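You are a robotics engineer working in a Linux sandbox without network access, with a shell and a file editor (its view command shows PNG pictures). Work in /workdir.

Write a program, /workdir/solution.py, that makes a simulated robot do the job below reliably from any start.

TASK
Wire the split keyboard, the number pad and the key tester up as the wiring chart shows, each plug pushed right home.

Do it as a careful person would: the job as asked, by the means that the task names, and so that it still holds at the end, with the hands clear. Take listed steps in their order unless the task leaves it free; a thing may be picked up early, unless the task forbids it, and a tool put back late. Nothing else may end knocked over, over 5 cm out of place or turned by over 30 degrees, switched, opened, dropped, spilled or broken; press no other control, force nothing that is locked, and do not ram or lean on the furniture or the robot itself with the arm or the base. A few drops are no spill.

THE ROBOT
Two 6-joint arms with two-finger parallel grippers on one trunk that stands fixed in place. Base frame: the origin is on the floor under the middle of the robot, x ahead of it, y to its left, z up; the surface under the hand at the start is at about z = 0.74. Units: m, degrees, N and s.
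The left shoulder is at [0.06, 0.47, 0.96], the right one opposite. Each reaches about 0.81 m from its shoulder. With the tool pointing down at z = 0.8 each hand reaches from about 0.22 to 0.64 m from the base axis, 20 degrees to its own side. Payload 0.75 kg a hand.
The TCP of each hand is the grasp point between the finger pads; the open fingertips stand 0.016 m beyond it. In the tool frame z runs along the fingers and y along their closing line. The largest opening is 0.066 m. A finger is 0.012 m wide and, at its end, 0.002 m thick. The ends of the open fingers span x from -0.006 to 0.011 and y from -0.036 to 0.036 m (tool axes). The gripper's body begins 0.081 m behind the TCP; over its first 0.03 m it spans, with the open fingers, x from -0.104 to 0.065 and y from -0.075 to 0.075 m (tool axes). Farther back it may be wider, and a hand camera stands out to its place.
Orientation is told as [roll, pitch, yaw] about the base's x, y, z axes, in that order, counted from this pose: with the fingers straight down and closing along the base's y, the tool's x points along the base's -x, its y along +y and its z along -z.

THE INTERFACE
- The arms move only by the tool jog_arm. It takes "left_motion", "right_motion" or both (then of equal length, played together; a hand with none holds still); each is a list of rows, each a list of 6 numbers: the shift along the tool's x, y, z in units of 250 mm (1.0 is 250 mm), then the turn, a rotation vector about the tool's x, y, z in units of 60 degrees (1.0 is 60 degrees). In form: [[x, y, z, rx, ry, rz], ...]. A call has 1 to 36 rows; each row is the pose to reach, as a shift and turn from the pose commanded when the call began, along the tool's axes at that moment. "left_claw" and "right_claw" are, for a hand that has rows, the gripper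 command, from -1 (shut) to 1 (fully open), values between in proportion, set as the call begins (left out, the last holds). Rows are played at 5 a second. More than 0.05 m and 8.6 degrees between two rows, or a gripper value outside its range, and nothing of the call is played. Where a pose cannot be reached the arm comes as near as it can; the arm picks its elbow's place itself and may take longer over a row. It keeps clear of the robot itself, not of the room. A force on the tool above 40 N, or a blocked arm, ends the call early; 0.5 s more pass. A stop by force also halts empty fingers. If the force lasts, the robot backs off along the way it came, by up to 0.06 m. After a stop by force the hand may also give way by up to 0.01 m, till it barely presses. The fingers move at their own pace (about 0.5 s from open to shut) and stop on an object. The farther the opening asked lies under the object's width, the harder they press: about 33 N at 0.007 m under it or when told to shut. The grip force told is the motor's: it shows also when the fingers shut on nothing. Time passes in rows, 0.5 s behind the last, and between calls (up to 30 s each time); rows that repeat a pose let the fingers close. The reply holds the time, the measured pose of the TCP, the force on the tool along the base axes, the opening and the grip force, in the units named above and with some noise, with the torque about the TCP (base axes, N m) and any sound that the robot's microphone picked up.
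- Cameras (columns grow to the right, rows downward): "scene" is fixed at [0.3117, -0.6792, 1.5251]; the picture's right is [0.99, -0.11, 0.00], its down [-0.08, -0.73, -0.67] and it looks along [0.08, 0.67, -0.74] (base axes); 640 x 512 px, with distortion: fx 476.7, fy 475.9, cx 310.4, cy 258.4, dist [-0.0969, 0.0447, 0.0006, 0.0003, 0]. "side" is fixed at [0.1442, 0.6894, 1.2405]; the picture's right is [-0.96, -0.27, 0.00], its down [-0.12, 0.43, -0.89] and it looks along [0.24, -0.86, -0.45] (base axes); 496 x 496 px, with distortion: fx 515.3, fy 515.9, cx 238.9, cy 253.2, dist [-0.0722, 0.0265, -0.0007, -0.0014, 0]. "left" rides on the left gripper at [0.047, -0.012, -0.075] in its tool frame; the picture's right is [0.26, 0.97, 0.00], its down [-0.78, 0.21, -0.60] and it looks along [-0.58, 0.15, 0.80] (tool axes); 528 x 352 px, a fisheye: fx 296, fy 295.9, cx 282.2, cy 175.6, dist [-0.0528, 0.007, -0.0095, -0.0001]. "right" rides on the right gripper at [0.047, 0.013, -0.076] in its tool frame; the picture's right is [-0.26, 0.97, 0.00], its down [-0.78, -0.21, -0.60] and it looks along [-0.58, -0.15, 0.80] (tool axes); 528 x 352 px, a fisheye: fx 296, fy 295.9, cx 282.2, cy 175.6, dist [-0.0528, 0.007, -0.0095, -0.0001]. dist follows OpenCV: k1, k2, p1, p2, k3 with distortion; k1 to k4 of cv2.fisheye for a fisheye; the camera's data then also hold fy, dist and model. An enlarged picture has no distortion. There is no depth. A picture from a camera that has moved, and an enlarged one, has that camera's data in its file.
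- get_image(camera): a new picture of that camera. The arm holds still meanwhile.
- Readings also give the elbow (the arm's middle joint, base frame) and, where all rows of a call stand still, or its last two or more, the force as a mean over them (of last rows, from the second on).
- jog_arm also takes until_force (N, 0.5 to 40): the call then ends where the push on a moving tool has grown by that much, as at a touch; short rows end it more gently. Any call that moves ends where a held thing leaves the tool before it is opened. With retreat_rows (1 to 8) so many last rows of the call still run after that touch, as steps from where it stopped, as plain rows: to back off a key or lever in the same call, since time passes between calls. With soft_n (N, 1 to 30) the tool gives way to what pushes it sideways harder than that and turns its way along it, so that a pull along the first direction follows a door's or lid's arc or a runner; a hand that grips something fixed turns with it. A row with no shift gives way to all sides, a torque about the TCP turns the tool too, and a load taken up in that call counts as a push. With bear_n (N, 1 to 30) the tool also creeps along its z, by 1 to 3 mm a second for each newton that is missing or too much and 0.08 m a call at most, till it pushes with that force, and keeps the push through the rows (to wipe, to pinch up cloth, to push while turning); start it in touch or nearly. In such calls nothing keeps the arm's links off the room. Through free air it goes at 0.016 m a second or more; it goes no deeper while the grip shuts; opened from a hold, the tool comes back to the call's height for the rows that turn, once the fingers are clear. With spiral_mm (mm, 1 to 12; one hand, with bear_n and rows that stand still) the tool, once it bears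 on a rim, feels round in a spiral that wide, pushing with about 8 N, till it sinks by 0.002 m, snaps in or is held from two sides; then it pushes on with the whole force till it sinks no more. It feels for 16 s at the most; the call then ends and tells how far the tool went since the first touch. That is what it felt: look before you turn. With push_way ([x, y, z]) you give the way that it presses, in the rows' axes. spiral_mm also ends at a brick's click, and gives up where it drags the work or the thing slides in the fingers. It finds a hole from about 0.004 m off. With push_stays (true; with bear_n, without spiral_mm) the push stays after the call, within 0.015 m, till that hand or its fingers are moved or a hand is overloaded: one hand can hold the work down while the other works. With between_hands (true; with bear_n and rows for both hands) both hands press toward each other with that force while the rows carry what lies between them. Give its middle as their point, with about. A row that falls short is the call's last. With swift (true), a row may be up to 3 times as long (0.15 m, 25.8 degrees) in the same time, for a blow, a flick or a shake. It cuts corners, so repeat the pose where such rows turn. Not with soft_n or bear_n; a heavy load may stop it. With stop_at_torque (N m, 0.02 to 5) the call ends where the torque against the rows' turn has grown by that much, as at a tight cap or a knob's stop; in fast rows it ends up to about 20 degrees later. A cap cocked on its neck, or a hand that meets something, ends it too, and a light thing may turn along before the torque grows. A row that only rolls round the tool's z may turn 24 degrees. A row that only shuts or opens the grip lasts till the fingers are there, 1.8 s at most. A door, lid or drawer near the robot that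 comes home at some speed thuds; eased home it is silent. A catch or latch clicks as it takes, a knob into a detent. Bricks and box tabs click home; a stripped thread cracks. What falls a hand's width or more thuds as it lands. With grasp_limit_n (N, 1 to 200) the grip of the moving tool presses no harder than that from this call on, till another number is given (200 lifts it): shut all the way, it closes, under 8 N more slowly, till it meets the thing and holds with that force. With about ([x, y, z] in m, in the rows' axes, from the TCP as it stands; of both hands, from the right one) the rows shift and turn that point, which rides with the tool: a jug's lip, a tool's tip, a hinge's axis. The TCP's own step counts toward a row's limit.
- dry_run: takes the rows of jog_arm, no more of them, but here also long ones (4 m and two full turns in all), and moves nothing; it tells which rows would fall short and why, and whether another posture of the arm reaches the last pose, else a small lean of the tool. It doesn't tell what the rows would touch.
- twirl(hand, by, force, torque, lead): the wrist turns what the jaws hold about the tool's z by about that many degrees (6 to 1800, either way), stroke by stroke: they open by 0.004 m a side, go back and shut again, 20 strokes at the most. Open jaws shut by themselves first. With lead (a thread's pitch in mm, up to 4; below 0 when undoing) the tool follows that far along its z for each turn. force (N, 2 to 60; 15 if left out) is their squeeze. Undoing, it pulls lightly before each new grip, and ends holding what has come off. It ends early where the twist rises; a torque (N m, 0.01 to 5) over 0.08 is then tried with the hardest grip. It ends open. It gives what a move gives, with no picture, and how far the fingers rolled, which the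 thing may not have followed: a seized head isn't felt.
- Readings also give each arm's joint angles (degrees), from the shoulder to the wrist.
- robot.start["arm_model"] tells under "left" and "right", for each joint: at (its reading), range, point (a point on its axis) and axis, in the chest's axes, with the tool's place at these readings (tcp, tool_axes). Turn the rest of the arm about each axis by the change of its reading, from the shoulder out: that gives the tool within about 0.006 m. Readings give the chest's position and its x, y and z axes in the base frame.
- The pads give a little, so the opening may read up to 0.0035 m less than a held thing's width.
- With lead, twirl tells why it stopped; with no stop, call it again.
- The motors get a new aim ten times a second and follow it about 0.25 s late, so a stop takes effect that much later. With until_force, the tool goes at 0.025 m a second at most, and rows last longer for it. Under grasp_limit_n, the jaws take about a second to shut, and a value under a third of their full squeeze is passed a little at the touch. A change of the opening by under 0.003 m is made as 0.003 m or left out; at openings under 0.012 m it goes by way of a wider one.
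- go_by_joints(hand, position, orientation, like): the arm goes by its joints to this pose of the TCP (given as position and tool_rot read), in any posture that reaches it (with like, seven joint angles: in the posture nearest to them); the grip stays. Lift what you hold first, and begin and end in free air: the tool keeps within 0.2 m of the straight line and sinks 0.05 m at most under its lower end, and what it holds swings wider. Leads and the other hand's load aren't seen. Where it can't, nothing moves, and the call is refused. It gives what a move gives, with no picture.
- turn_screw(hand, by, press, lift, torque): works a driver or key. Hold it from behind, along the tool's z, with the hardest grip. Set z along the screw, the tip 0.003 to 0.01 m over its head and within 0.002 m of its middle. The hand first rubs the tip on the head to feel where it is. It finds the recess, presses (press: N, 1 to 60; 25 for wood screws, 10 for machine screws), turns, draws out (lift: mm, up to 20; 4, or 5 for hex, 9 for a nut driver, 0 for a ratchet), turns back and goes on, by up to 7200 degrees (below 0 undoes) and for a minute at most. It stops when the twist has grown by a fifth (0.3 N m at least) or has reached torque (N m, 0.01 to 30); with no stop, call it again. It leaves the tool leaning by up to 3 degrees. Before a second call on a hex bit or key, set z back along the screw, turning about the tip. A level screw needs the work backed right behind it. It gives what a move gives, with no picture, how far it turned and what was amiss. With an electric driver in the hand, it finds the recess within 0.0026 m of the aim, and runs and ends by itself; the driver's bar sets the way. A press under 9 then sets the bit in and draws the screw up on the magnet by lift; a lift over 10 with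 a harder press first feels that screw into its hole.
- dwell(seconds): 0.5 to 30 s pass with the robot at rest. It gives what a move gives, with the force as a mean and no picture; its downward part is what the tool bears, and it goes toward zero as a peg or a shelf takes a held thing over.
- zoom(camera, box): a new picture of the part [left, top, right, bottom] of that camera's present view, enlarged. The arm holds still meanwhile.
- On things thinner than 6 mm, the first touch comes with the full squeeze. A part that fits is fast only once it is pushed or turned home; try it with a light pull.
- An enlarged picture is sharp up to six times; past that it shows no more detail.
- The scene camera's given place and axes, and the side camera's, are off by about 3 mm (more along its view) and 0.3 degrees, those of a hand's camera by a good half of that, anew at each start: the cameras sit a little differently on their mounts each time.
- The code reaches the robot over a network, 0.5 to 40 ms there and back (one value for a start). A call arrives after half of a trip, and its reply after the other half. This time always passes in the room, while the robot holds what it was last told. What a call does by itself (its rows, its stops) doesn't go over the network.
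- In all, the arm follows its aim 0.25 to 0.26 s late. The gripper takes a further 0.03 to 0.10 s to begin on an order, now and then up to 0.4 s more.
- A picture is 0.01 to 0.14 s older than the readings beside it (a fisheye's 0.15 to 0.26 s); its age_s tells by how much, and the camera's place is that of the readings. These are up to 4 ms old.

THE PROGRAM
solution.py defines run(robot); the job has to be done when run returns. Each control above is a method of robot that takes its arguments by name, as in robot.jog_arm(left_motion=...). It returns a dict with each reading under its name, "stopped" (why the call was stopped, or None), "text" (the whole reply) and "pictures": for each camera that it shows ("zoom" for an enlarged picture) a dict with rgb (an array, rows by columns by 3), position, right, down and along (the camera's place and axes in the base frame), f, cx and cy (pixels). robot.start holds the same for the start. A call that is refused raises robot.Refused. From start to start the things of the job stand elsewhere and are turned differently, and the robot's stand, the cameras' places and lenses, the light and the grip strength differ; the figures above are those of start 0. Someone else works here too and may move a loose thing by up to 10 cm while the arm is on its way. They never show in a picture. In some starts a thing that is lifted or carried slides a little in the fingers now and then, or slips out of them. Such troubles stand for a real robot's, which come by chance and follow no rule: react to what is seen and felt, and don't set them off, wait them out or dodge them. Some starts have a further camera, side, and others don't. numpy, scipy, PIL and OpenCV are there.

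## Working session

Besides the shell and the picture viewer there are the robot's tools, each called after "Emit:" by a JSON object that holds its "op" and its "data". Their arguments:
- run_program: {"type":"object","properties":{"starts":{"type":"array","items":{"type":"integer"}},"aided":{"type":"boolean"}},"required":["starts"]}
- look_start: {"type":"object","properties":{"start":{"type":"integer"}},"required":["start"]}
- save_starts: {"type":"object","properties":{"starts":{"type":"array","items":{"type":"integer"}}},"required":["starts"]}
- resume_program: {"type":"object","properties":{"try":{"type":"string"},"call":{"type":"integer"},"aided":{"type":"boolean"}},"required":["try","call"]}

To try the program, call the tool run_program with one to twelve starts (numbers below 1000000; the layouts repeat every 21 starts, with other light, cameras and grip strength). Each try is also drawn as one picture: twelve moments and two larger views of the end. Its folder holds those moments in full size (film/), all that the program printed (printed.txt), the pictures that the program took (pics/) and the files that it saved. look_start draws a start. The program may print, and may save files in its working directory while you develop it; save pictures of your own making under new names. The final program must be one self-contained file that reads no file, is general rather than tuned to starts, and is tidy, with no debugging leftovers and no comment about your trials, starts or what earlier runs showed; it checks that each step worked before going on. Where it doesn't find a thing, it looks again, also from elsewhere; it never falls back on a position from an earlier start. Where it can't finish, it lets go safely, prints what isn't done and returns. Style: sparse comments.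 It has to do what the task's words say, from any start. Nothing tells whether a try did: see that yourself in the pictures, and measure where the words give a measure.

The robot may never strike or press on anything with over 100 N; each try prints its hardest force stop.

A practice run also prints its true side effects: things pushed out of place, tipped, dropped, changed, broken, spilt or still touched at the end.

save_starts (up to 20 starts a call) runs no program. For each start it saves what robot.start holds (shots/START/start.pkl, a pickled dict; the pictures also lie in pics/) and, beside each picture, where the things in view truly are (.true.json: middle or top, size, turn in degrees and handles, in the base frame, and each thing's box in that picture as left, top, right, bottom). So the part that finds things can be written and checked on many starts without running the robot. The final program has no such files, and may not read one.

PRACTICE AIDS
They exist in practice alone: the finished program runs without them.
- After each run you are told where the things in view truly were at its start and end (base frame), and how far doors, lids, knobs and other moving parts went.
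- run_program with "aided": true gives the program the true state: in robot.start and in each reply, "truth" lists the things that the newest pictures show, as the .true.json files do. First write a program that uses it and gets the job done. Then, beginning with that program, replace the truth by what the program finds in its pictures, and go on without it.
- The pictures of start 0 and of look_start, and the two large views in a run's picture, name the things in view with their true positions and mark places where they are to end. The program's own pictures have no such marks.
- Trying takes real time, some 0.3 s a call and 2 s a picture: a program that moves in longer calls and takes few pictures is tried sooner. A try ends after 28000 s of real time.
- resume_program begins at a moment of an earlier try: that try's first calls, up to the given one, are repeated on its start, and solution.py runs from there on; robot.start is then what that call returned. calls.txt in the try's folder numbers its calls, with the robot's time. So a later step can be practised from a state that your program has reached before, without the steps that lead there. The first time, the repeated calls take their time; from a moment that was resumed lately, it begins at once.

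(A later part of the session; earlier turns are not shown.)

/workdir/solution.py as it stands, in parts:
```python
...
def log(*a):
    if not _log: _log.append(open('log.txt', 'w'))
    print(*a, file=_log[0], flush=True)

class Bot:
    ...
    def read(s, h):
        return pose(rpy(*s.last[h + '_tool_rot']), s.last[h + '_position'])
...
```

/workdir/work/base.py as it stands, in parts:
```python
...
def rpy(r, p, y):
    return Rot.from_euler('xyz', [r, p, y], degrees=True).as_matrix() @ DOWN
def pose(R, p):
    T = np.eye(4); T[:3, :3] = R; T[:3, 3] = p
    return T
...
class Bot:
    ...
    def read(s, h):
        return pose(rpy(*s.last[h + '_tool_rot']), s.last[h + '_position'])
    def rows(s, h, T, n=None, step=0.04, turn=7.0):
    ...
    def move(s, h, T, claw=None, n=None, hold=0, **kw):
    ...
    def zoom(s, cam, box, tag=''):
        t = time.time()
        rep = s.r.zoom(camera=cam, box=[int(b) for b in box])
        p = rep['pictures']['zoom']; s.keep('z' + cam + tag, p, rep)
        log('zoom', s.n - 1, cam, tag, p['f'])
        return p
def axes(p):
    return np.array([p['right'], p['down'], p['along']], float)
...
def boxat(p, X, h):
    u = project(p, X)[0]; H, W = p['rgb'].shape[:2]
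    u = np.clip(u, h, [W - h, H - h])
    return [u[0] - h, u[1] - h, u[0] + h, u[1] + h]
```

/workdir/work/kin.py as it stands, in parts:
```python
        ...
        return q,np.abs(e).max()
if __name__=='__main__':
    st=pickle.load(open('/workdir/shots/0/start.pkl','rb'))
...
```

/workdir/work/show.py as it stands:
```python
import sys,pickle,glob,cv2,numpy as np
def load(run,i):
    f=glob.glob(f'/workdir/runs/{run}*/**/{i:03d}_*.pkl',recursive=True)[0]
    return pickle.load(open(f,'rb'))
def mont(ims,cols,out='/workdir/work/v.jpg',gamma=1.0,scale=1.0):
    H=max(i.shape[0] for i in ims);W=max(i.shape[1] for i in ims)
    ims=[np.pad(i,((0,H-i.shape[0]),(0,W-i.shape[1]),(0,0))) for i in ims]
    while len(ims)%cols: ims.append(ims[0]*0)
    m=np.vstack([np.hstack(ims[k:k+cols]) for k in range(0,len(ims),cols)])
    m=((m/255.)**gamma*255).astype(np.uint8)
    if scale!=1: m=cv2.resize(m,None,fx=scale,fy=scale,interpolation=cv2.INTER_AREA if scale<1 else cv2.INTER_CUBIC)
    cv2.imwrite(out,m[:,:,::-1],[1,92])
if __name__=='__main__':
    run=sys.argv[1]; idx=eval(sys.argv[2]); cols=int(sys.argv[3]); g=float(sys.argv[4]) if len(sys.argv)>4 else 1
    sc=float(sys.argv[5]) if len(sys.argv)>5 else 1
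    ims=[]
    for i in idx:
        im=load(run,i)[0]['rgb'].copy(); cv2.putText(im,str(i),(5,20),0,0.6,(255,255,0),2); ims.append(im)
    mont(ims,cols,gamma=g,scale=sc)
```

View /workdir/work/v.jpg

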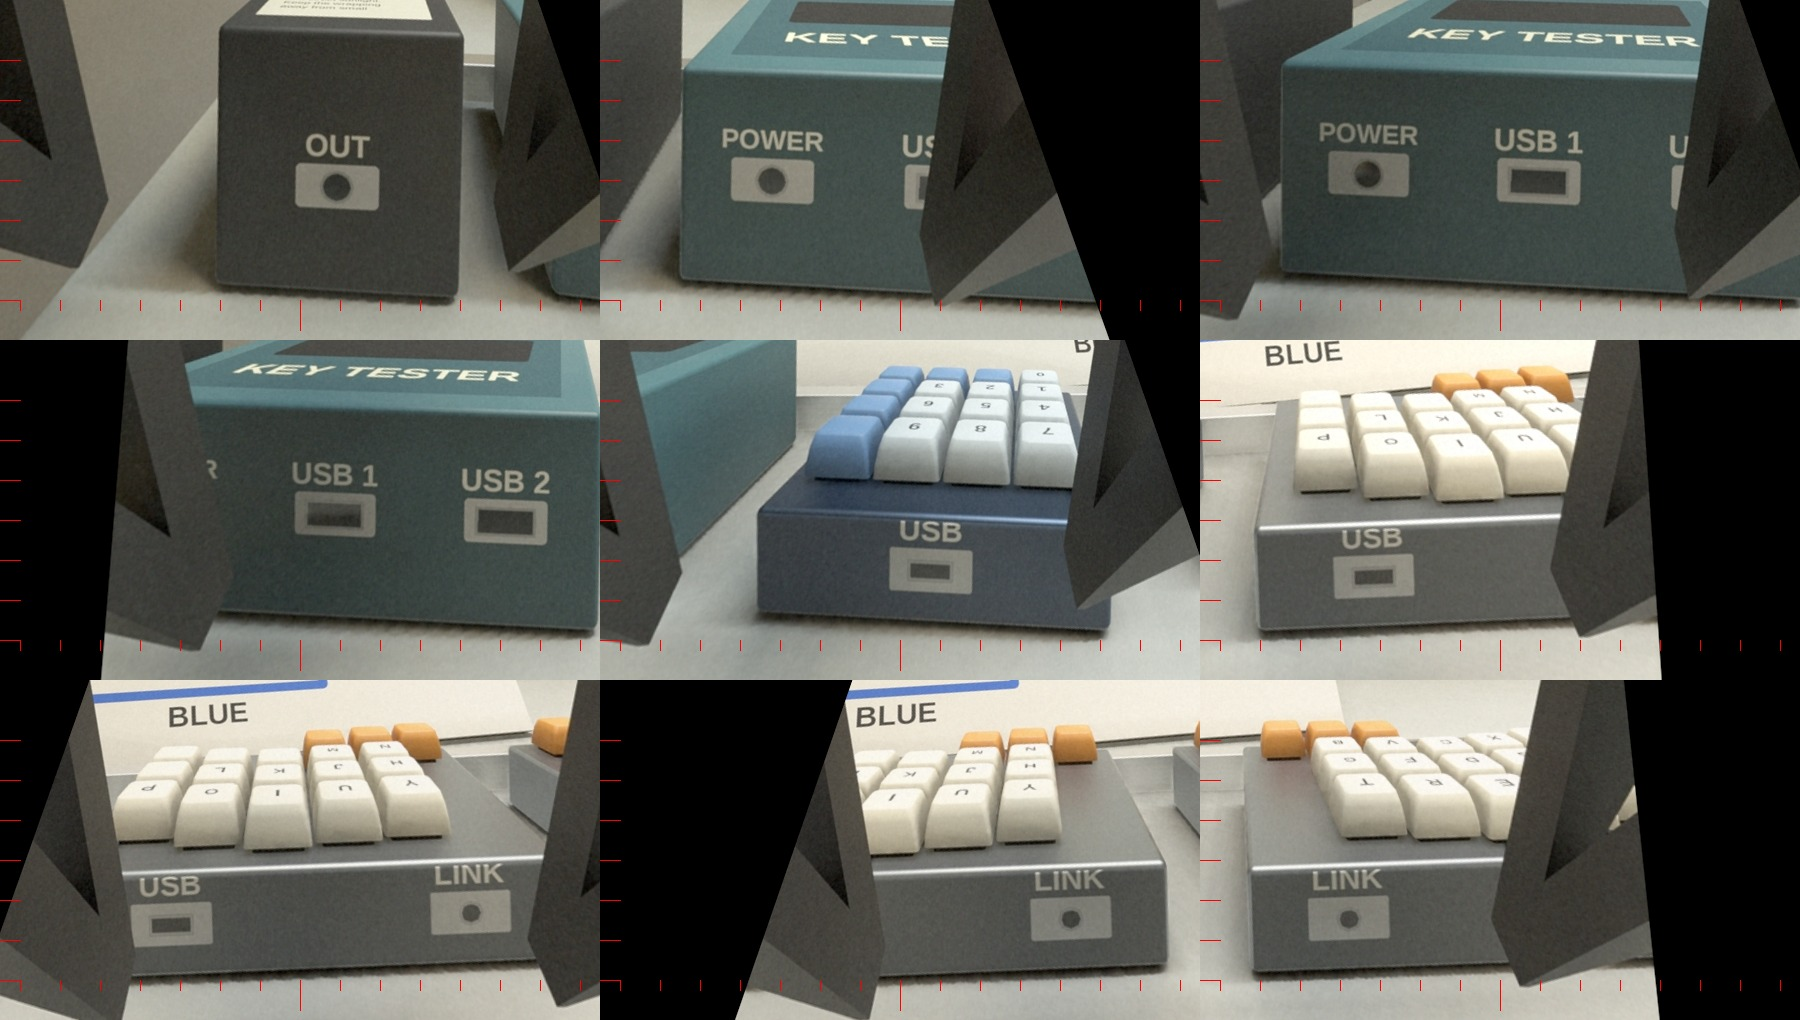

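```bash
cd /workdir; cat > work/cal2.py <<'E'
import sys; sys.path.insert(0,'/workdir/work')
from base import *; from show import *
from scipy.optimize import least_squares
from scipy.ndimage import gaussian_filter1d
dev={'pack':([0.538,0.249],1,60),'tester':([0.538,0.128],-3,130),'pad':([0.528,-0.015],-6,88),'main':([0.535,-0.157],-3,130),'second':([0.53,-0.317],0,130)}
def devT(n):
    c,yaw,w=dev[n]; R=Rot.from_euler('z',yaw,degrees=True).as_matrix()
    return pose(R,np.r_[c,0.74]-R@[0.05,0,0])
def rect(w,h,n=20,m=0.8):
    t=np.linspace(-m,m,n); o=np.ones(n)
    P=np.vstack([np.c_[t*w/2,o*h/2],np.c_[t*w/2,-o*h/2],np.c_[o*w/2,t*h/2],np.c_[-o*w/2,t*h/2]])
    N=np.vstack([np.c_[0*o,o],np.c_[0*o,-o],np.c_[o,0*o],np.c_[-o,0*o]])
    return P,N
def circ(d,n=40):
    a=np.arange(n)*2*np.pi/n; N=np.c_[np.cos(a),np.sin(a)]; return N*d/2,N
def px(p,T,P):
    c=np.c_[0*P[:,0],P]/1000@T[:3,:3].T+T[:3,3]
    return c[:,:2]/c[:,2:]*p['f']+[p['cx'],p['cy']]
def edges(p,g,T,P,N,sign,r):
    uv=px(p,T,P); t=px(p,T,P+0.01*np.c_[-N[:,1],N[:,0]])-uv; n=np.c_[t[:,1],-t[:,0]]; n/=np.linalg.norm(n,axis=1)[:,None]
    n*=np.sign(((px(p,T,P+0.01*N)-uv)*n).sum(1))[:,None]
    o=np.arange(-r-4,r+4.01,0.25)
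    pr=cv2.remap(g,(uv[:,:1]+n[:,:1]*o).astype('f4'),(uv[:,1:]+n[:,1:]*o).astype('f4'),cv2.INTER_LINEAR)
    d=sign*gaussian_filter1d(pr,4,axis=1,order=1); d[:,np.abs(o)>r]=0
    k=np.clip(d.argmax(1),1,len(o)-2); i=np.arange(len(k)); a,b,c=d[i,k-1],d[i,k],d[i,k+1]
    off=o[k]+0.25*np.clip(0.5*(a-c)/(a-2*b+c-1e-9),-1,1)
    return uv+n*off[:,None],n
def upd(T,x): return T@pose(cv2.Rodrigues(np.array(x[3:6],float))[0],np.array(x[:3])/1000)
def initplate(p,g,n,y,z):
    T=np.linalg.inv(pose(axes(p).T,p['position']))@devT(n)@pose(np.eye(3),[0,y/1000,z/1000]); S=3
    yy,zz=np.meshgrid(np.arange(-30,30,1/S),np.arange(-25,25,1/S))
    uv=px(p,T,np.c_[yy.ravel(),zz.ravel()]).astype('f4')
    im=cv2.remap(g,uv[:,0].reshape(yy.shape),uv[:,1].reshape(yy.shape),cv2.INTER_LINEAR,borderMode=cv2.BORDER_REPLICATE)
    a,b=np.meshgrid(np.arange(-12,12.01,1/S),np.arange(-7,7.01,1/S))
    t=((abs(a)<10.2)&(abs(b)<5.5)&~((abs(a)<3.5)&(abs(b)<2))).astype('f4')
    m=cv2.matchTemplate(im,t,cv2.TM_CCOEFF_NORMED); _,s,_,l=cv2.minMaxLoc(m)
    return upd(T,[0,l[0]/S-30+12,l[1]/S-25+7,0,0,0])
if __name__=='__main__':
  obs=[]
  for i,n,y,z,k in ((1,'pack',0,28,'b'),(4,'tester',42,28,'b'),(7,'tester',0,28,'a'),(10,'tester',-42,28,'a'),(13,'pad',0,14,'c'),(26,'main',35,14,'c'),(32,'main',-40,14,'j'),(35,'second',40,14,'j')):
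    p,r=load('004',i); g=p['rgb'].astype('f4').mean(2)
    T=initplate(p,g,n,y,z); P,N=rect(20.4,11)
    for rr in (12,8,4,3):
        q,nn=edges(p,g,T,P,N,-1,rr)
        T=upd(T,least_squares(lambda x:((px(p,upd(T,x),P)-q)*nn).sum(1),np.zeros(6),loss='soft_l1',f_scale=0.3).x)
    res=((px(p,T,P)-q)*nn).sum(1)
    W=pose(axes(p).T,p['position'])@T
    hd={'b':(6.4,6.4),'j':(4.4,4.4),'a':(13,5.4),'c':(9.4,3.6)}[k]
    def hole(d):
        if k in 'bj':
            P,N=circ(1); return P*d[:2]+d[2:4],N
        P,N=rect(*d[:2]); return P+d[2:4],N
    d=np.r_[hd,0,0]
    for rr in (6,4):
        q2,n2=edges(p,g,T,*hole(d),1,rr)
        d=least_squares(lambda d:((px(p,T,hole(d)[0])-q2)*n2).sum(1),d,loss='soft_l1',f_scale=0.5).x
    print(i,n,k,'rms %.2f'%res.std(),W[:3,3].round(4),Rot.from_matrix(W[:3,:3]).as_euler('xyz',degrees=True).round(2),'hole',d.round(2))
    yy,zz=np.meshgrid(np.arange(13,-13,-1/15),np.arange(13,-8,-1/15))
    uv=px(p,T,np.c_[yy.ravel(),zz.ravel()]).astype('f4')
    obs.append(cv2.remap(p['rgb'],uv[:,0].reshape(yy.shape),uv[:,1].reshape(yy.shape),cv2.INTER_LINEAR))
  mont([np.clip(o*2.0,0,255).astype('u1') for o in obs],4)
E
python3 work/cal2.py
```

```text
1 pack b rms 0.09 [0.4855 0.2387 0.7702] [ 1.25 -2.74 -1.48] hole [ 6.7   6.76  0.1  -0.18]
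4 tester b rms 0.09 [0.4878 0.1626 0.771 ] [ 1.32 -2.95 -5.36] hole [ 6.71  6.76  0.12 -0.15]
7 tester a rms 0.10 [0.4851 0.1211 0.7712] [ 1.29 -3.08 -5.35] hole [13.49  5.93  0.07 -0.16]
10 tester a rms 0.08 [0.4828 0.0794 0.7712] [ 1.26 -3.21 -5.28] hole [13.5   5.92  0.06 -0.16]
13 pad c rms 0.08 [ 0.4754 -0.0174  0.759 ] [ 1.39 -3.   -8.16] hole [ 9.78  3.77  0.17 -0.23]
26 main c rms 0.09 [ 0.4893 -0.1232  0.7544] [-2.11 -2.37 -2.53] hole [ 9.78  3.77  0.02 -0.21]
32 main j rms 0.12 [ 0.4848 -0.1972  0.7544] [-1.95 -2.45 -2.27] hole [ 4.71  4.64  0.02 -0.21]
35 second j rms 0.11 [ 0.4813 -0.2794  0.7548] [-2.19 -1.93 -0.15] hole [ 4.71  4.65 -0.06 -0.23]
```

View /workdir/work/v.jpg

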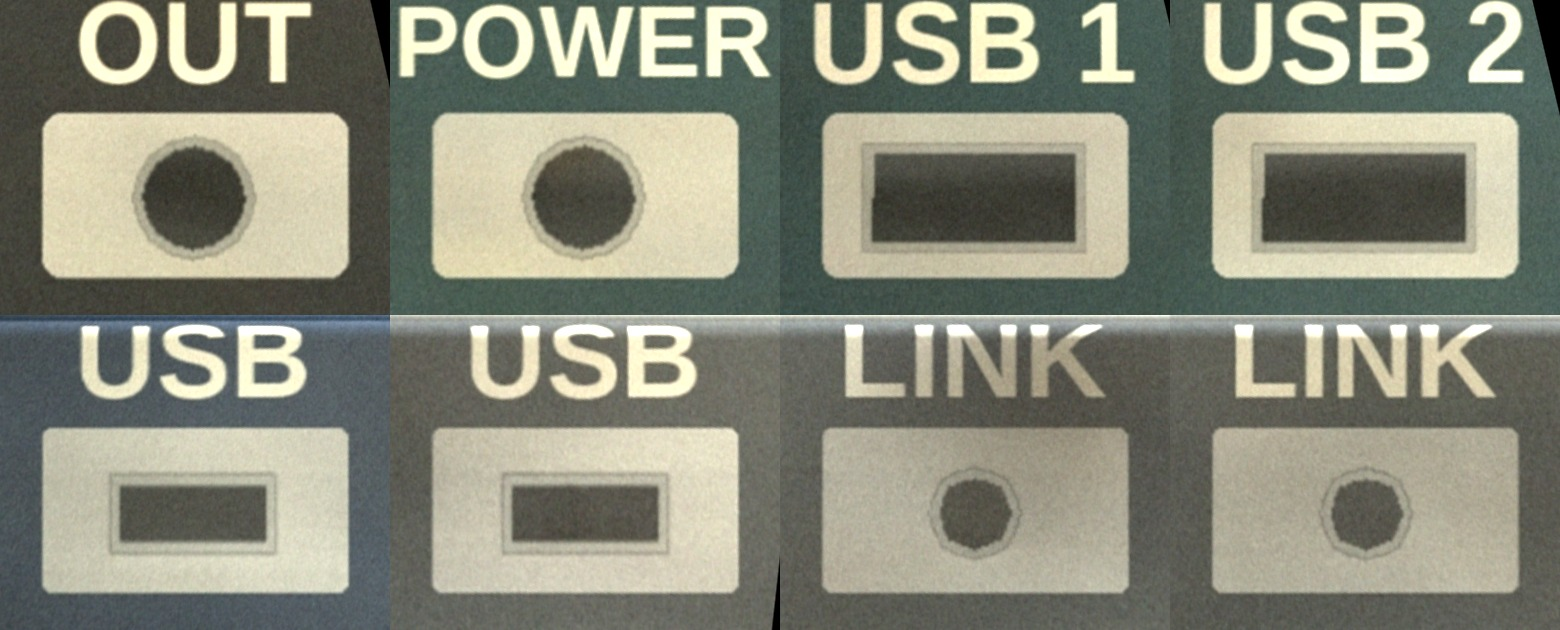

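```bash
cd /workdir
mkdir -p src; cat > src/10_geometry.py <<'E'
import cv2
import numpy as np
from scipy.ndimage import gaussian_filter1d
from scipy.spatial.transform import Rotation

MM = 1e-3
TABLE = 0.74
EYE = np.eye(3)
UP = EYE[2]
FINGERS_DOWN = np.diag([-1.0, 1.0, -1.0])
inv = np.linalg.inv
norm = np.linalg.norm


def frame(R=EYE, p=(0, 0, 0)):
    T = np.eye(4)
    T[:3, :3], T[:3, 3] = R, p
    return T


def shift(x=0.0, y=0.0, z=0.0):
    return frame(p=(x, y, z))


def turned(vector):
    return cv2.Rodrigues(np.array(vector, float))[0]


def turn_of(R):
    return Rotation.from_matrix(R).as_rotvec()


def euler(roll=0.0, pitch=0.0, yaw=0.0):
    return Rotation.from_euler('xyz', [roll, pitch, yaw], degrees=True).as_matrix()


def angles(T):
    return Rotation.from_matrix(T[:3, :3]).as_euler('xyz', degrees=True)


def heading(T):
    return float(np.degrees(np.arctan2(T[1, 0], T[0, 0])))


def level(T):
    return frame(euler(yaw=heading(T)), T[:3, 3])


def carry(T, points):
    return np.asarray(points, float) @ T[:3, :3].T + T[:3, 3]


def gap(A, B):
    """Shift and turn from A to B, in A's axes."""
    D = inv(A) @ B
    return np.r_[D[:3, 3], turn_of(D[:3, :3])]


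def stepped(T, step):
    return T @ frame(turned(step[3:]), step[:3])


def spread(mm, degrees):
    return np.r_[np.ones(3) * mm * MM, np.ones(3) * np.radians(degrees)]


def unit(v):
    return v / (norm(v, axis=-1, keepdims=True) + 1e-12)


def sample(image, uv, outside=0.0):
    uv = uv.astype(np.float32)
    return cv2.remap(image, uv[..., 0], uv[..., 1], cv2.INTER_LINEAR, borderValue=(outside,) * 3)


class View:
    """A picture with its camera. pose is the camera's frame: x right, y down, z along."""

    def __init__(self, picture):
        self.rgb = np.asarray(picture['rgb'], np.float32)
        self.size = np.array(self.rgb.shape[1::-1])
        axes = np.array([picture['right'], picture['down'], picture['along']], float).T
        self.pose = frame(Rotation.from_matrix(axes).as_matrix(), picture['position'])
        self.f = np.array([picture['f'], picture.get('fy', picture['f'])], float)
        self.centre = np.array([picture['cx'], picture['cy']], float)
        self.model, self.dist = picture.get('model'), picture.get('dist')
        self.hidden = np.zeros(self.rgb.shape[:2], np.uint8)

    def lens(self, points):
        x, y, z = np.moveaxis(np.asarray(points, float), -1, 0)
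        k = self.dist
        if self.model == 'fisheye':
            r = np.hypot(x, y) + 1e-12
            a = np.minimum(np.arctan2(r, z), 1.15)
            gain = a * (1 + k[0] * a**2 + k[1] * a**4 + k[2] * a**6 + k[3] * a**8) / r
            x, y = x * gain, y * gain
        else:
            z = np.maximum(z, MM)
            x, y = x / z, y / z
            if self.model and k is not None:
                r = np.minimum(x * x + y * y, 1.0)
                gain = 1 + k[0] * r + k[1] * r**2 + k[4] * r**3
                x, y = (x * gain + 2 * k[2] * x * y + k[3] * (r + 2 * x * x),
                        y * gain + 2 * k[3] * x * y + k[2] * (r + 2 * y * y))
        return np.stack([x, y], -1) * self.f + self.centre

    def pixels(self, points, T=np.eye(4)):
        return self.lens(carry(inv(self.pose) @ T, points))

    def scale(self, T):
        """Pixels a millimetre at T."""
        return self.f[0] * MM / max(carry(inv(self.pose), T[:3, 3])[2], 0.02)

    def hide(self, outline, margin=0, mask=None):
        mask = self.hidden if mask is None else mask
        hull = cv2.convexHull(np.clip(outline, -5000, 5000).round().astype(np.int32))
        cv2.fillConvexPoly(mask, hull, 1)
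        if margin >= 1:
            cv2.polylines(mask, [hull], True, 1, int(2 * margin))

    def shows(self, uv, mask=None):
        mask = self.hidden if mask is None else mask
        inside = ((uv >= 3) & (uv <= self.size - 4)).all(-1)
        ij = np.clip(uv.round(), 0, self.size - 1).astype(int)
        return inside & (mask[ij[..., 1], ij[..., 0]] == 0)


def find_edges(image, uv, normals, reach):
    """Where the image falls most steeply along each normal: offset (px) and height of the fall."""
    step = 0.5
    offsets = np.arange(-reach - 4, reach + 4.01, step)
    profile = sample(image, uv[:, None] + normals[:, None] * offsets[:, None], np.nan)
    slope = -np.nan_to_num(gaussian_filter1d(profile, 1.1 / step, axis=1, order=1, truncate=3)) / step
    favour = np.where(np.abs(offsets) <= reach, 1 - 0.4 * (offsets / reach)**2, 0)
    k = np.clip((slope * favour).argmax(1), 1, len(offsets) - 2)
    rows = np.arange(len(k))
    for _ in range(2):
        k = np.clip(k + np.stack([slope[rows, k + d] for d in (-1, 0, 1)]).argmax(0) - 1, 1, len(offsets) - 2)
    a, b, c = (slope[rows, k + d] for d in (-1, 0, 1))
    peak = (b >= a) & (b >= c) & (b > 0)
    return offsets[k] + step * np.clip(0.5 * (a - c) / (a - 2 * b + c - 1e-9), -1, 1), 3.5 * b * peak


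def fit_pose(view, T, match, reaches, prior, leeway):
    """Moves T till its outline lies on the edges that match(T, reach) finds; gives T and the share that fits."""
    share = 0.0
    for reach in reaches:
        points, found, normals, good = match(T, reach)
        if good.sum() < 10:
            return T, 0.0
        points, found, normals = points[good], found[good], normals[good]
        tolerance = max(0.6, reach / 4)
        for k in range(5):
            here = view.pixels(points, T)
            miss = ((found - here) * normals).sum(1)
            J = np.stack([((view.pixels(points, stepped(T, 1e-6 * e)) - here) * normals).sum(1) / 1e-6
                          for e in np.eye(6)], 1)
            width = tolerance * (3, 2, 1, 1, 1)[k]
            weight = 1 / (1 + (miss / width)**2)**2 / (1.5 * tolerance)**2
            H = J.T @ (J * weight[:, None]) + np.diag(leeway**-2.0)
            T = stepped(T, np.linalg.solve(H, J.T @ (weight * miss) + gap(T, prior) / leeway**2))
        miss = ((found - view.pixels(points, T)) * normals).sum(1)
        share = (np.abs(miss) < max(1.0, 0.12 * view.scale(T))).sum() / len(good)
    return T, share
E
cat > src/20_sockets.py <<'E'


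# Sockets. Frame: middle of the plate, x into the device, z up. Sizes in mm.
PLATE = (20.4, 11.0)
HOLES = {'barrel': (6.7, 6.7), 'usb_a': (13.5, 5.85), 'usb_c': (9.8, 3.7), 'jack': (4.7, 4.7)}
ROUND = ('barrel', 'jack')
HOLE_RISE = 0.3


def on_face(yz, rise=0.0):
    return np.concatenate([np.full(yz.shape[:-1] + (1,), -rise), yz], -1) * MM


def rectangle(size, counts):
    points, normals = [], []
    for side in (-1, 1):
        for axis in (0, 1):
            p, n = np.zeros((2, counts[1 - axis], 2))
            p[:, 1 - axis] = np.linspace(-1, 1, len(p)) * (size[1 - axis] / 2 - min(1.2, size[1] / 8))
            p[:, axis], n[:, axis] = side * size[axis] / 2, side
            points.append(p)
            normals.append(n)
    return np.vstack(points), np.vstack(normals)


def socket_outline(kind):
    """Outline points, and a step from each towards its darker side."""
    p, n = rectangle(PLATE, (30, 16))
    points, steps = [on_face(p)], [on_face(n)]
    if kind in ROUND:
        a = np.linspace(0, 2 * np.pi, 32, endpoint=False)
        n = np.c_[np.cos(a), np.sin(a)]
        p = n * HOLES[kind] / 2
    elif kind:
        p, n = rectangle(HOLES[kind], (14, 6))
    if kind:
        points.append(on_face(p, HOLE_RISE))
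        steps.append(on_face(-n))
    return np.vstack(points), np.vstack(steps)


def socket_pattern(kind, yz):
    y, z = np.abs(yz[..., 0]), np.abs(yz[..., 1])
    w, h = HOLES[kind]
    hole = np.hypot(y, z) < w / 2 if kind in ROUND else (y < w / 2) & (z < h / 2)
    return ((y < PLATE[0] / 2) & (z < PLATE[1] / 2) & ~hole).astype(np.float32)


def face_grid(half_width, low, high, step):
    return np.stack(np.meshgrid(np.arange(-half_width, half_width + 1e-6, step),
                                np.arange(low, high + 1e-6, step)), -1)


def shade(view):
    if not hasattr(view, 'shade'):
        view.shade = np.log(cv2.GaussianBlur(view.rgb @ np.float32([0.5, 0.4, 0.1]), (0, 0), 0.6) + 12)
        view.grey = view.rgb @ np.float32([0.5, 0.4, 0.1])
    return view.shade


def likeness(view, T, kind):
    """Correlation of what shows at T with a socket of this kind, and the share of it that shows."""
    yz = face_grid(12, -7.4, 6.8, 0.3)
    uv = view.pixels(on_face(yz), T)
    seen = view.shows(uv)
    pattern = socket_pattern(kind, yz)[seen]
    if seen.mean() < 0.1 or pattern.std() < 0.1:
        return 0.0, 0.0
    return float(np.nan_to_num(np.corrcoef(sample(shade(view), uv)[seen], pattern)[0, 1])), float(seen.mean())


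def fit_socket(view, T, kind, leeway, reach=0.8):
    shade(view)
    points, steps = socket_outline(kind)
    along = np.cross(steps, EYE[0])

    def match(T, reach):
        uv = view.pixels(points, T)
        tangent = view.pixels(points + 0.01 * along, T) - uv
        normals = unit(tangent[:, ::-1] * [1, -1])
        normals *= np.sign(((view.pixels(points + 0.01 * steps, T) - uv) * normals).sum(1))[:, None]
        seen = view.shows(uv)
        if not seen.any():
            return points, uv, normals, seen
        uv, normals = uv[seen], normals[seen]
        offset, fall = find_edges(view.grey, uv, normals, reach)
        found = uv + normals * offset[:, None]
        return points[seen], found, normals, (fall > max(2.5, 0.3 * np.median(fall))) & view.shows(found)

    reaches = np.maximum(np.array([1, 0.6, 0.3, 0.2]) * reach * view.scale(T), [3, 2.5, 2, 2])
    return fit_pose(view, T, match, reaches, T, leeway)


def search_face(view, T, kinds, half_width, half_height, scales, slants, least):
    """Likely sockets on and near the plane of T, as (correlation, frame), best first."""
    step = 0.5
    yz = face_grid(half_width + 14, -half_height - 9, half_height + 9, step)
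    uv = view.pixels(on_face(yz), T)
    seen = view.shows(uv).astype(np.float32)
    image = sample(cv2.GaussianBlur(shade(view), (0, 0), max(0.5, 0.2 * view.scale(T))), uv)
    image = (image - np.median(image)) * seen
    local = face_grid(14, -9, 9, step)
    best, best_scale = 0.0, 1.0
    for scale in scales:
        for slant in slants:
            warped = np.stack([local[..., 0], local[..., 1] - slant * local[..., 0]], -1) / scale
            window = ((np.abs(warped[..., 0]) < 12) & (np.abs(warped[..., 1]) < 7.1)).astype(np.float32)
            count = cv2.matchTemplate(seen, window, cv2.TM_CCORR) + 1e-3
            mean = cv2.matchTemplate(image, window, cv2.TM_CCORR) / count
            variance = cv2.matchTemplate(image**2, window, cv2.TM_CCORR) / count - mean**2
            for kind in kinds:
                pattern = socket_pattern(kind, warped)
                lit = cv2.matchTemplate(seen, pattern, cv2.TM_CCORR) / count
                both = cv2.matchTemplate(image, pattern, cv2.TM_CCORR) / count
                score = (both - mean * lit) / np.sqrt((np.abs(variance) + 0.002) * (np.abs(lit - lit**2) + 0.01))
                score *= count > least * window.sum()
                best_scale = np.where(score > best, scale, best_scale)
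                best = np.maximum(best, score)
    peaks = np.argwhere((best > 0.45) & (best >= cv2.dilate(best, np.ones((13, 25), np.uint8))))
    eye, found = view.pose[:3, 3], []
    for i, j in peaks:
        spot = carry(T, on_face(yz[i + local.shape[0] // 2, j + local.shape[1] // 2]))
        found.append((float(best[i, j]), frame(T[:3, :3], eye + (spot - eye) / best_scale[i, j])))
    return sorted(found, key=lambda item: -item[0])


def find_sockets(view, T, half_width, half_height=35, scales=(0.8, 0.9, 1.0, 1.12, 1.25)):
    """All sockets that show whole near the plane of T, as (kind, frame)."""
    sockets = []
    for _, S in search_face(view, T, ('barrel', 'usb_a', 'usb_c'), half_width, half_height,
                            scales, (-0.2, -0.1, 0, 0.1, 0.2), 0.9)[:8]:
        S, _ = fit_socket(view, S, None, spread(20, [4, 4, 15]), 1.6)
        kind = max(HOLES, key=lambda kind: likeness(view, S, kind)[0])
        S, share = fit_socket(view, S, kind, spread(20, 10), 0.6)
        score, seen = likeness(view, S, kind)
        upright = S[2, 2] > np.cos(np.radians(12))
        if share > 0.75 and score > 0.7 and seen > 0.9 and upright:
            if all(norm(S[:3, 3] - other[:3, 3]) > 0.01 for _, other in sockets):
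                sockets.append((kind, S))
    return sockets
E
cat > src/30_plugs.py <<'E'


# Plugs. Frame: middle of the body's front, x along the pin, z up. Sizes in mm.
BODIES = {'barrel': (26, 11, 11, 1.8), 'usb_a': (24, 16, 9, 1.4), 'usb_c': (25, 13, 8, 1.4), 'jack': (25, 10, 10, 1.8)}
PINS = {'barrel': (9, 5.5, 5.5), 'usb_a': (10, 12, 4.5), 'usb_c': (7, 8.4, 2.6), 'jack': (14, 3.5, 3.5)}
SLEEVE = (10, 7.6, 5.2)
CABLES = {'red': ('barrel', 'barrel'), 'blue': ('usb_a', 'usb_c'),
          'yellow': ('usb_a', 'usb_c'), 'green': ('jack', 'jack')}
TINTS = {'red': (1, -0.6, -0.4), 'yellow': (0.5, 0.5, -1), 'blue': (-0.4, -0.6, 1), 'green': (-0.5, 1, -0.5)}
CORNERS = np.array([[x, y, z] for x in (-1, 1) for y in (-1, 1) for z in (-1, 1)], float)
BALL = unit(np.array([[x, y, z] for x in range(5) for y in range(5) for z in range(5) if x + y + z == 4], float))


def body_points(kind):
    length, width, height, radius = BODIES[kind]
    inner = np.array([length, width, height]) / 2 - radius
    return ((CORNERS[:, None] * (inner + radius * BALL)).reshape(-1, 3) - [length / 2, 0, 0]) * MM


def ring(x, diameter):
    a = np.linspace(0, 2 * np.pi, 24, endpoint=False)
    return np.c_[np.full(24, x), np.cos(a) * diameter / 2, np.sin(a) * diameter / 2] * MM


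def pin_points(kind):
    if kind in ROUND:
        return np.vstack([ring(0, PINS[kind][1]), ring(PINS[kind][0], PINS[kind][1])])
    return (CORNERS + [1, 0, 0]) * PINS[kind] / 2 * MM


def sleeve_points(kind):
    back = -BODIES[kind][0]
    return np.vstack([ring(back, SLEEVE[1]), ring(back - SLEEVE[0], SLEEVE[2])])


def silhouette(view, T, cloud, spacing=0.7):
    """Evenly spaced points on the outline of a convex cloud, their pixels and outward normals."""
    uv = view.pixels(cloud, T)
    hull = cv2.convexHull(uv.astype(np.float32), returnPoints=False)[:, 0]
    hull = np.r_[hull, hull[0]]
    sides = np.diff(uv[hull], axis=0)
    run = np.r_[0, np.cumsum(norm(sides, axis=1) + 1e-9)]
    at = np.arange(0, run[-1], max(1.0, spacing * view.scale(T)))
    k = np.searchsorted(run, at, 'right') - 1
    part = ((at - run[k]) / (run[k + 1] - run[k]))[:, None]
    points = cloud[hull[k]] * (1 - part) + cloud[hull[k + 1]] * part
    here = view.pixels(points, T)
    normals = unit(sides[k][:, ::-1] * [1, -1])
    normals *= np.sign(((here - here.mean(0)) * normals).sum(1))[:, None]
    return points, here, normals


def tint(view, colour):
    """How much of this colour each pixel has: the amount, and that as a share of its brightness."""
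    if not hasattr(view, 'tints'):
        view.tints = {}
    if colour not in view.tints:
        rgb = view.rgb * getattr(view, 'balance', np.ones(3, np.float32))
        r, g, b = np.moveaxis(cv2.GaussianBlur(rgb, (0, 0), 0.8), -1, 0)
        lead = {'red': r - np.maximum(1.25 * g - 0.25 * b, b), 'yellow': 1.1 * np.minimum(r, g) - 0.1 * np.maximum(r, g) - b,
                'blue': b - np.maximum(r, g), 'green': g - np.maximum(r, b)}[colour]
        view.tints[colour] = rgb @ np.float32(TINTS[colour]), lead / (np.maximum(np.maximum(r, g), b) + 10)
    return view.tints[colour]


def fit_plug(view, T, colour, kind, leeway, reach=2.0, prior=None):
    amount, purity = tint(view, colour)
    cloud = body_points(kind)

    def match(T, reach):
        points, uv, normals = silhouette(view, T, cloud)
        scale = view.scale(T)
        mask = view.hidden.copy()
        view.hide(view.pixels(sleeve_points(kind), T), 0.4 * scale + reach / 2, mask)
        seen = view.shows(uv, mask)
        if not seen.any():
            return points, uv, normals, seen
        points, uv, normals = points[seen], uv[seen], normals[seen]
        fine = reach < max(3.1, 0.35 * scale)
        offset, fall = find_edges(amount if fine else purity, uv, normals, reach)
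        found = uv + normals * offset[:, None]
        inner = sample(purity, (found - normals * max(2, 0.7 * scale))[None])[0]
        return points, found, normals, (fall > 0.25 * np.percentile(fall, 70)) & (inner > 0.1)

    reaches = np.maximum(np.array([reach, reach, reach / 2, 0.6, 0.3, 0.3]) * view.scale(T), [4, 4, 3.5, 3.2, 2.5, 2.5])
    return fit_pose(view, T, match, reaches, T if prior is None else prior, leeway)
E
cat > work/lib.py <<'E'
import glob,sys
sys.path.insert(0,'/workdir/work')
from show import load,mont
for _f in sorted(glob.glob('/workdir/src/[1-9]*.py')): exec(compile(open(_f).read(),_f,'exec'))
np.set_printoptions(precision=4,suppress=True,linewidth=200)
def dots(im,uv,c=(0,255,0),r=1):
    for u in uv.reshape(-1,2):
        if np.abs(u).max()<5000: cv2.circle(im,(int(round(u[0]*16)),int(round(u[1]*16))),int(r*16*0.7),c,-1,cv2.LINE_AA,4)
def drawplug(im,v,T,kind):
    dots(im,silhouette(v,T,body_points(kind))[1]); dots(im,silhouette(v,T,pin_points(kind))[1],(255,0,255)); dots(im,silhouette(v,T,sleeve_points(kind))[1],(0,255,255))
E
cat > work/cal3.py <<'E'
from lib import *
import time
for i in (2,5,8,11,14,27,30,33,36):
    v=View(load('004',i)[0]); t=time.time()
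    s=find_sockets(v,shift(0.5,v.pose[1,3],0.762),80)
    print(i,'%.2f'%(time.time()-t),[(k,S[:3,3],angles(S).round(1),round(likeness(v,S,k)[0],2)) for k,S in s])
ims=[]
for run,i,c,k,p,yaw in (('004',16,'red','barrel',(.41,.156),3),('004',20,'yellow','usb_a',(.424,.196),-12),('004',22,'yellow','usb_c',(.402,.099),-12),('004',41,'blue','usb_c',(.391,-.21),6),('004',43,'green','jack',(.396,-.289),17),('005',4,'yellow','usb_a',(.424,.196),-12),('005',13,'red','barrel',(.416,.056),3),('005',16,'red','barrel',(.416,.056),3)):
    pic=load(run,i)[0]; v=View(pic); T=frame(euler(yaw=yaw),[*p,0.745])@shift(0.013)
    m=(tint(v,c)[1]>0.2).astype('u1'); n,lab,st,cen=cv2.connectedComponentsWithStats(m); j=1+st[1:,4].argmax()
    cc=carry(inv(v.pose)@T,[-0.0125,0,0]); want=np.r_[(cen[j]-v.centre)/v.f,1]*cc[2]; T[:3,3]+=v.pose[:3,:3]@(want-cc)
    T,sh=fit_plug(v,T,c,k,spread(10,[3,3,10]),3)
    print(i,k,T[:3,3],angles(T),sh); im=pic['rgb'].copy(); drawplug(im,v,T,k); ims.append(im[30:480,100:430])
mont(ims,4,gamma=0.8,scale=1.2)
E
cd work; python3 cal3.py
```

```text
2 0.33 [('barrel', array([0.485 , 0.2388, 0.7704]), array([ 1.1, -2.4, -1.7]), 0.95)]
5 0.32 [('barrel', array([0.4874, 0.1625, 0.7712]), array([ 1.1, -2.5, -5.8]), 0.96)]
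8 0.40 [('usb_a', array([0.4849, 0.121 , 0.7712]), array([ 1.3, -2.5, -5.2]), 0.94), ('barrel', array([0.4898, 0.1635, 0.7717]), array([ 1.5, -2. , -4.8]), 0.94)]
11 0.36 [('usb_a', array([0.4827, 0.0794, 0.7712]), array([ 1.2, -2.6, -5.4]), 0.93), ('usb_a', array([0.4874, 0.1219, 0.7717]), array([ 1.5, -2.2, -4.8]), 0.9)]
14 0.43 [('usb_c', array([ 0.4751, -0.0174,  0.7591]), array([ 1.2, -2.9, -8.5]), 0.95)]
27 0.36 [('usb_c', array([ 0.4891, -0.1232,  0.7544]), array([-2.2, -2.1, -2.7]), 0.93)]
30 0.47 [('usb_c', array([ 0.488 , -0.122 ,  0.7533]), array([-2.4, -2.5, -3.1]), 0.94), ('jack', array([ 0.4857, -0.1981,  0.7553]), array([-2.3, -2. , -2.8]), 0.96)]
33 0.36 [('jack', array([ 0.4847, -0.1972,  0.7543]), array([-2.1, -2.2, -2.4]), 0.95)]
36 0.48 [('jack', array([ 0.4813, -0.2794,  0.7547]), array([-2.2, -1.7, -0.1]), 0.95)]
16 barrel [0.4239 0.1561 0.7431] [ 0.0182 -1.5844  1.1464] 0.9468085106382979
20 usb_a [0.4368 0.193  0.7446] [  2.7498   0.0021 -13.6404] 0.8076923076923077
22 usb_c [0.4162 0.0946 0.744 ] [  0.7285  -1.2161 -13.8554] 0.9175257731958762
41 usb_c [ 0.4024 -0.2126  0.7457] [-0.4386  0.2938  6.7849] 0.711340206185567
43 jack [ 0.4056 -0.2905  0.7362] [-2.1482 -0.9656 19.1158] 0.8620689655172413
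4 usb_a [0.4295 0.187  0.7488] [  1.4821  -6.1151 -14.2514] 0.7547169811320755
13 barrel [0.4276 0.052  0.747 ] [0.9405 1.0864 1.1601] 0.9607843137254902
16 barrel [0.4274 0.0516 0.7466] [ 1.1534 -1.8969  0.5305] 0.6161616161616161
```

View /workdir/work/v.jpg

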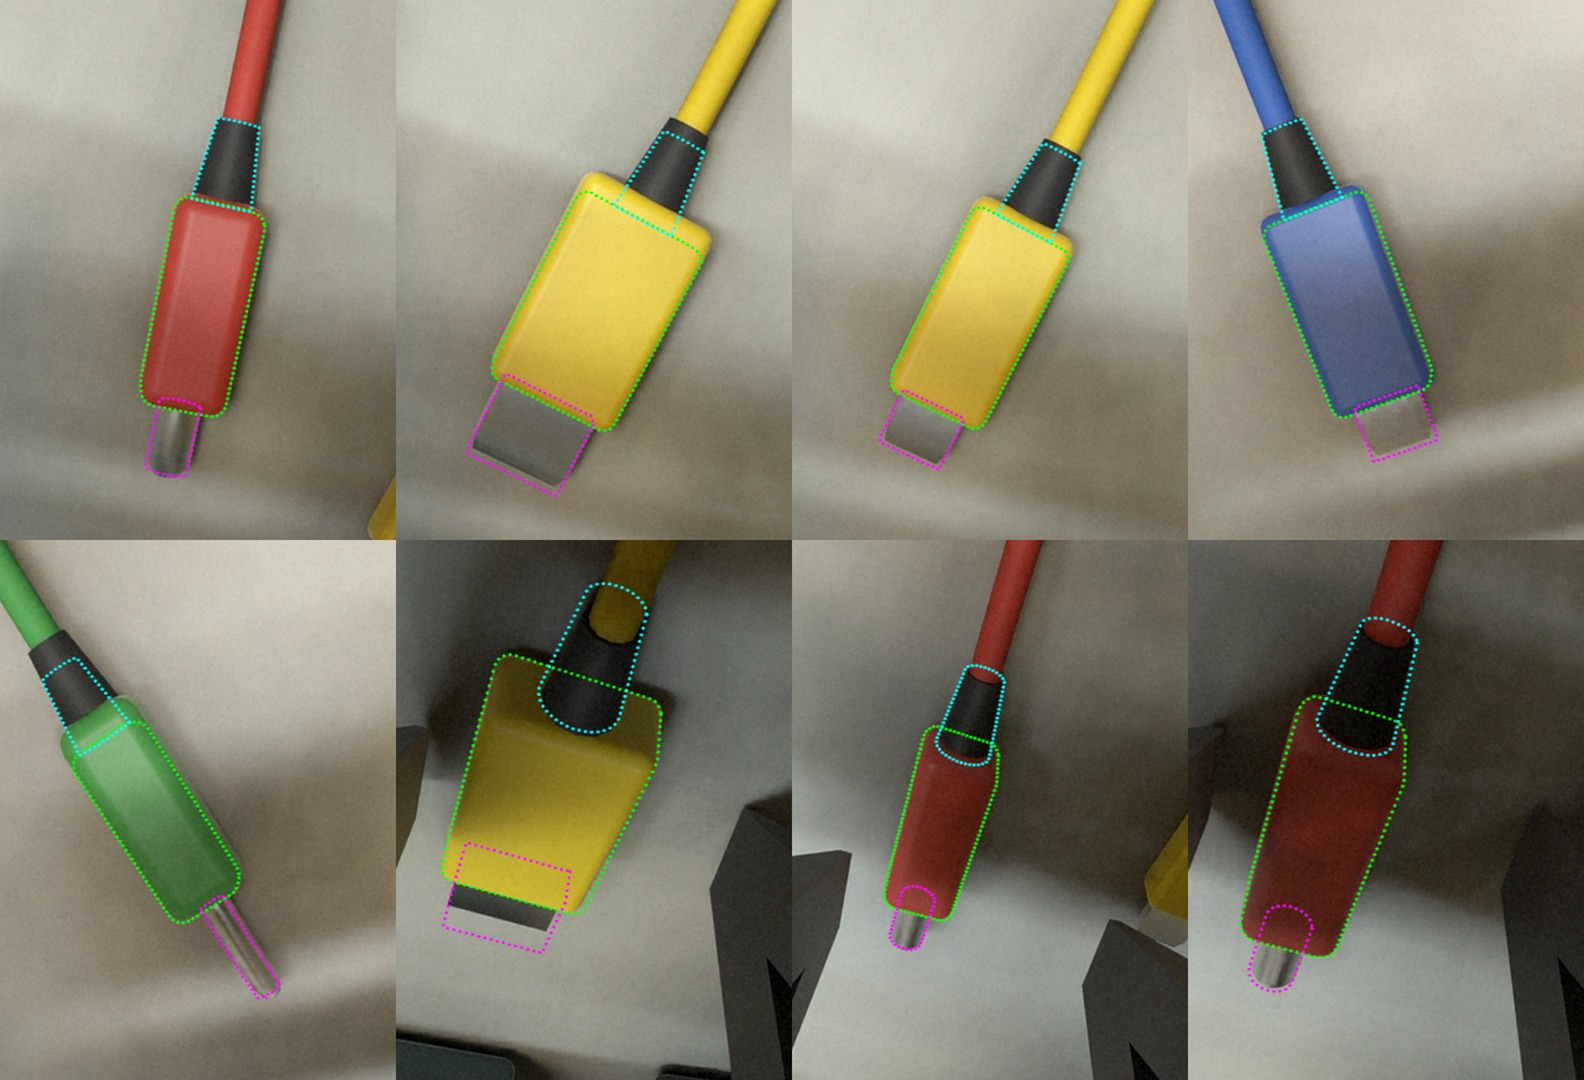

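```bash
cd /workdir; cat work/base.py - > solution.py <<'E'
def run(robot):
    b = Bot(robot)
    plugs = [('left', (.416, .056), 3), ('left', (.424, .196), -12), ('left', (.402, .099), -12), ('right', (.391, -.21), 6), ('right', (.396, -.289), 17), ('right', (.374, -.021), 5)]
    b.move('right', pose(rpy(0, 0, 0), [0.3, -0.3, 1.0]))
    last = 'left'
    for h, c, yaw in plugs:
        if h != last: b.move('left', pose(rpy(0, 0, 0), [0.3, 0.3, 1.0]))
        last = h
        c = np.r_[c, 0.745]
        for roll, pitch, dy in ((0, 25, 0), (0, 0, 0), (0, -25, 0), (0, -15, 40), (0, -15, -40)):
            R = rpy(roll, pitch, yaw + dy)
            b.move(h, pose(R, c + [0.005, 0, 0.036]), hold=2)
            p = b.pic(h); b.zoom(h, boxat(p, c, 65), 'plug')
    b.move('right', pose(rpy(0, 0, 0), [0.3, -0.3, 1.0]))
    h = 'left'
    for x, z, pitch in ((0.36, 0.86, -25), (0.34, 0.80, -35), (0.42, 0.9, -5)):
        b.move(h, pose(rpy(0, pitch, 0), [x, 0.13, z]), hold=2)
        p = b.pic(h); b.zoom(h, boxat(p, [0.488, 0.125, 0.77], 110), 'wide')
    T = pose(rpy(0, -20, 0), [0.45, 0.13, 0.785])
    b.move(h, T, hold=2)
    box = boxat(b.pic(h), [0.488, 0.125, 0.77], 75)
    for ax in (1, 2, 0):
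        for d in [2] * 5 + [-2] * 10 + [2] * 5:
            T[ax, 3] += d / 1000
            b.move(h, T)
            b.zoom(h, box, 'step')
E
```

```text
(no output)
```

Emit:
{"op": "run_program", "data": {"starts": [0]}}

```text
start 0: the program ran to its end; ended at 126 s after 224 calls; force stops 0; side effects: none; picture: runs/006_start0/film.png
truly, at the start (base frame, m): red cable middle [0.319, 0.101, 0.743]; red plug middle [0.41, 0.156, 0.745], turned -87.0 degrees; red plug middle [0.416, 0.056, 0.745], turned -87.0 degrees; yellow cable middle [0.321, 0.167, 0.744]; yellow plug middle [0.424, 0.196, 0.744], turned -102.0 degrees; yellow plug middle [0.402, 0.099, 0.744], turned -102.0 degrees; blue cable middle [0.277, -0.125, 0.742]; blue plug middle [0.374, -0.021, 0.744], turned -85.0 degrees; blue plug middle [0.391, -0.21, 0.744], turned -84.0 degrees; green cable middle [0.319, -0.365, 0.743]; green plug middle [0.396, -0.289, 0.745], turned -73.0 degrees; green plug middle [0.426, -0.384, 0.745], turned -73.0 degrees; key tester middle [0.538, 0.128, 0.767], turned -93.0 degrees; power pack middle [0.538, 0.249, 0.773], turned -89.0 degrees; main keyboard half middle [0.535, -0.157, 0.761], turned -93.0 degrees; number pad middle [0.528, -0.015, 0.761], turned -96.0 degrees
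truly, at the end (base frame, m): red cable middle [0.319, 0.101, 0.743]; red plug middle [0.41, 0.156, 0.745], turned -87.0 degrees; red plug middle [0.416, 0.056, 0.745], turned -87.0 degrees; yellow cable middle [0.321, 0.167, 0.744]; yellow plug middle [0.424, 0.196, 0.744], turned -102.0 degrees; yellow plug middle [0.402, 0.099, 0.744], turned -102.0 degrees; blue cable middle [0.277, -0.125, 0.742]; blue plug middle [0.374, -0.021, 0.744], turned -85.0 degrees; blue plug middle [0.391, -0.21, 0.744], turned -84.0 degrees; green cable middle [0.319, -0.365, 0.743]; green plug middle [0.396, -0.289, 0.745], turned -73.0 degrees; green plug middle [0.426, -0.384, 0.745], turned -73.0 degrees; key tester middle [0.538, 0.128, 0.767], turned -93.0 degrees; power pack middle [0.538, 0.249, 0.773], turned -89.0 degrees; number pad middle [0.528, -0.015, 0.761], turned -96.0 degrees; main keyboard half middle [0.535, -0.157, 0.761], turned -93.0 degrees
```

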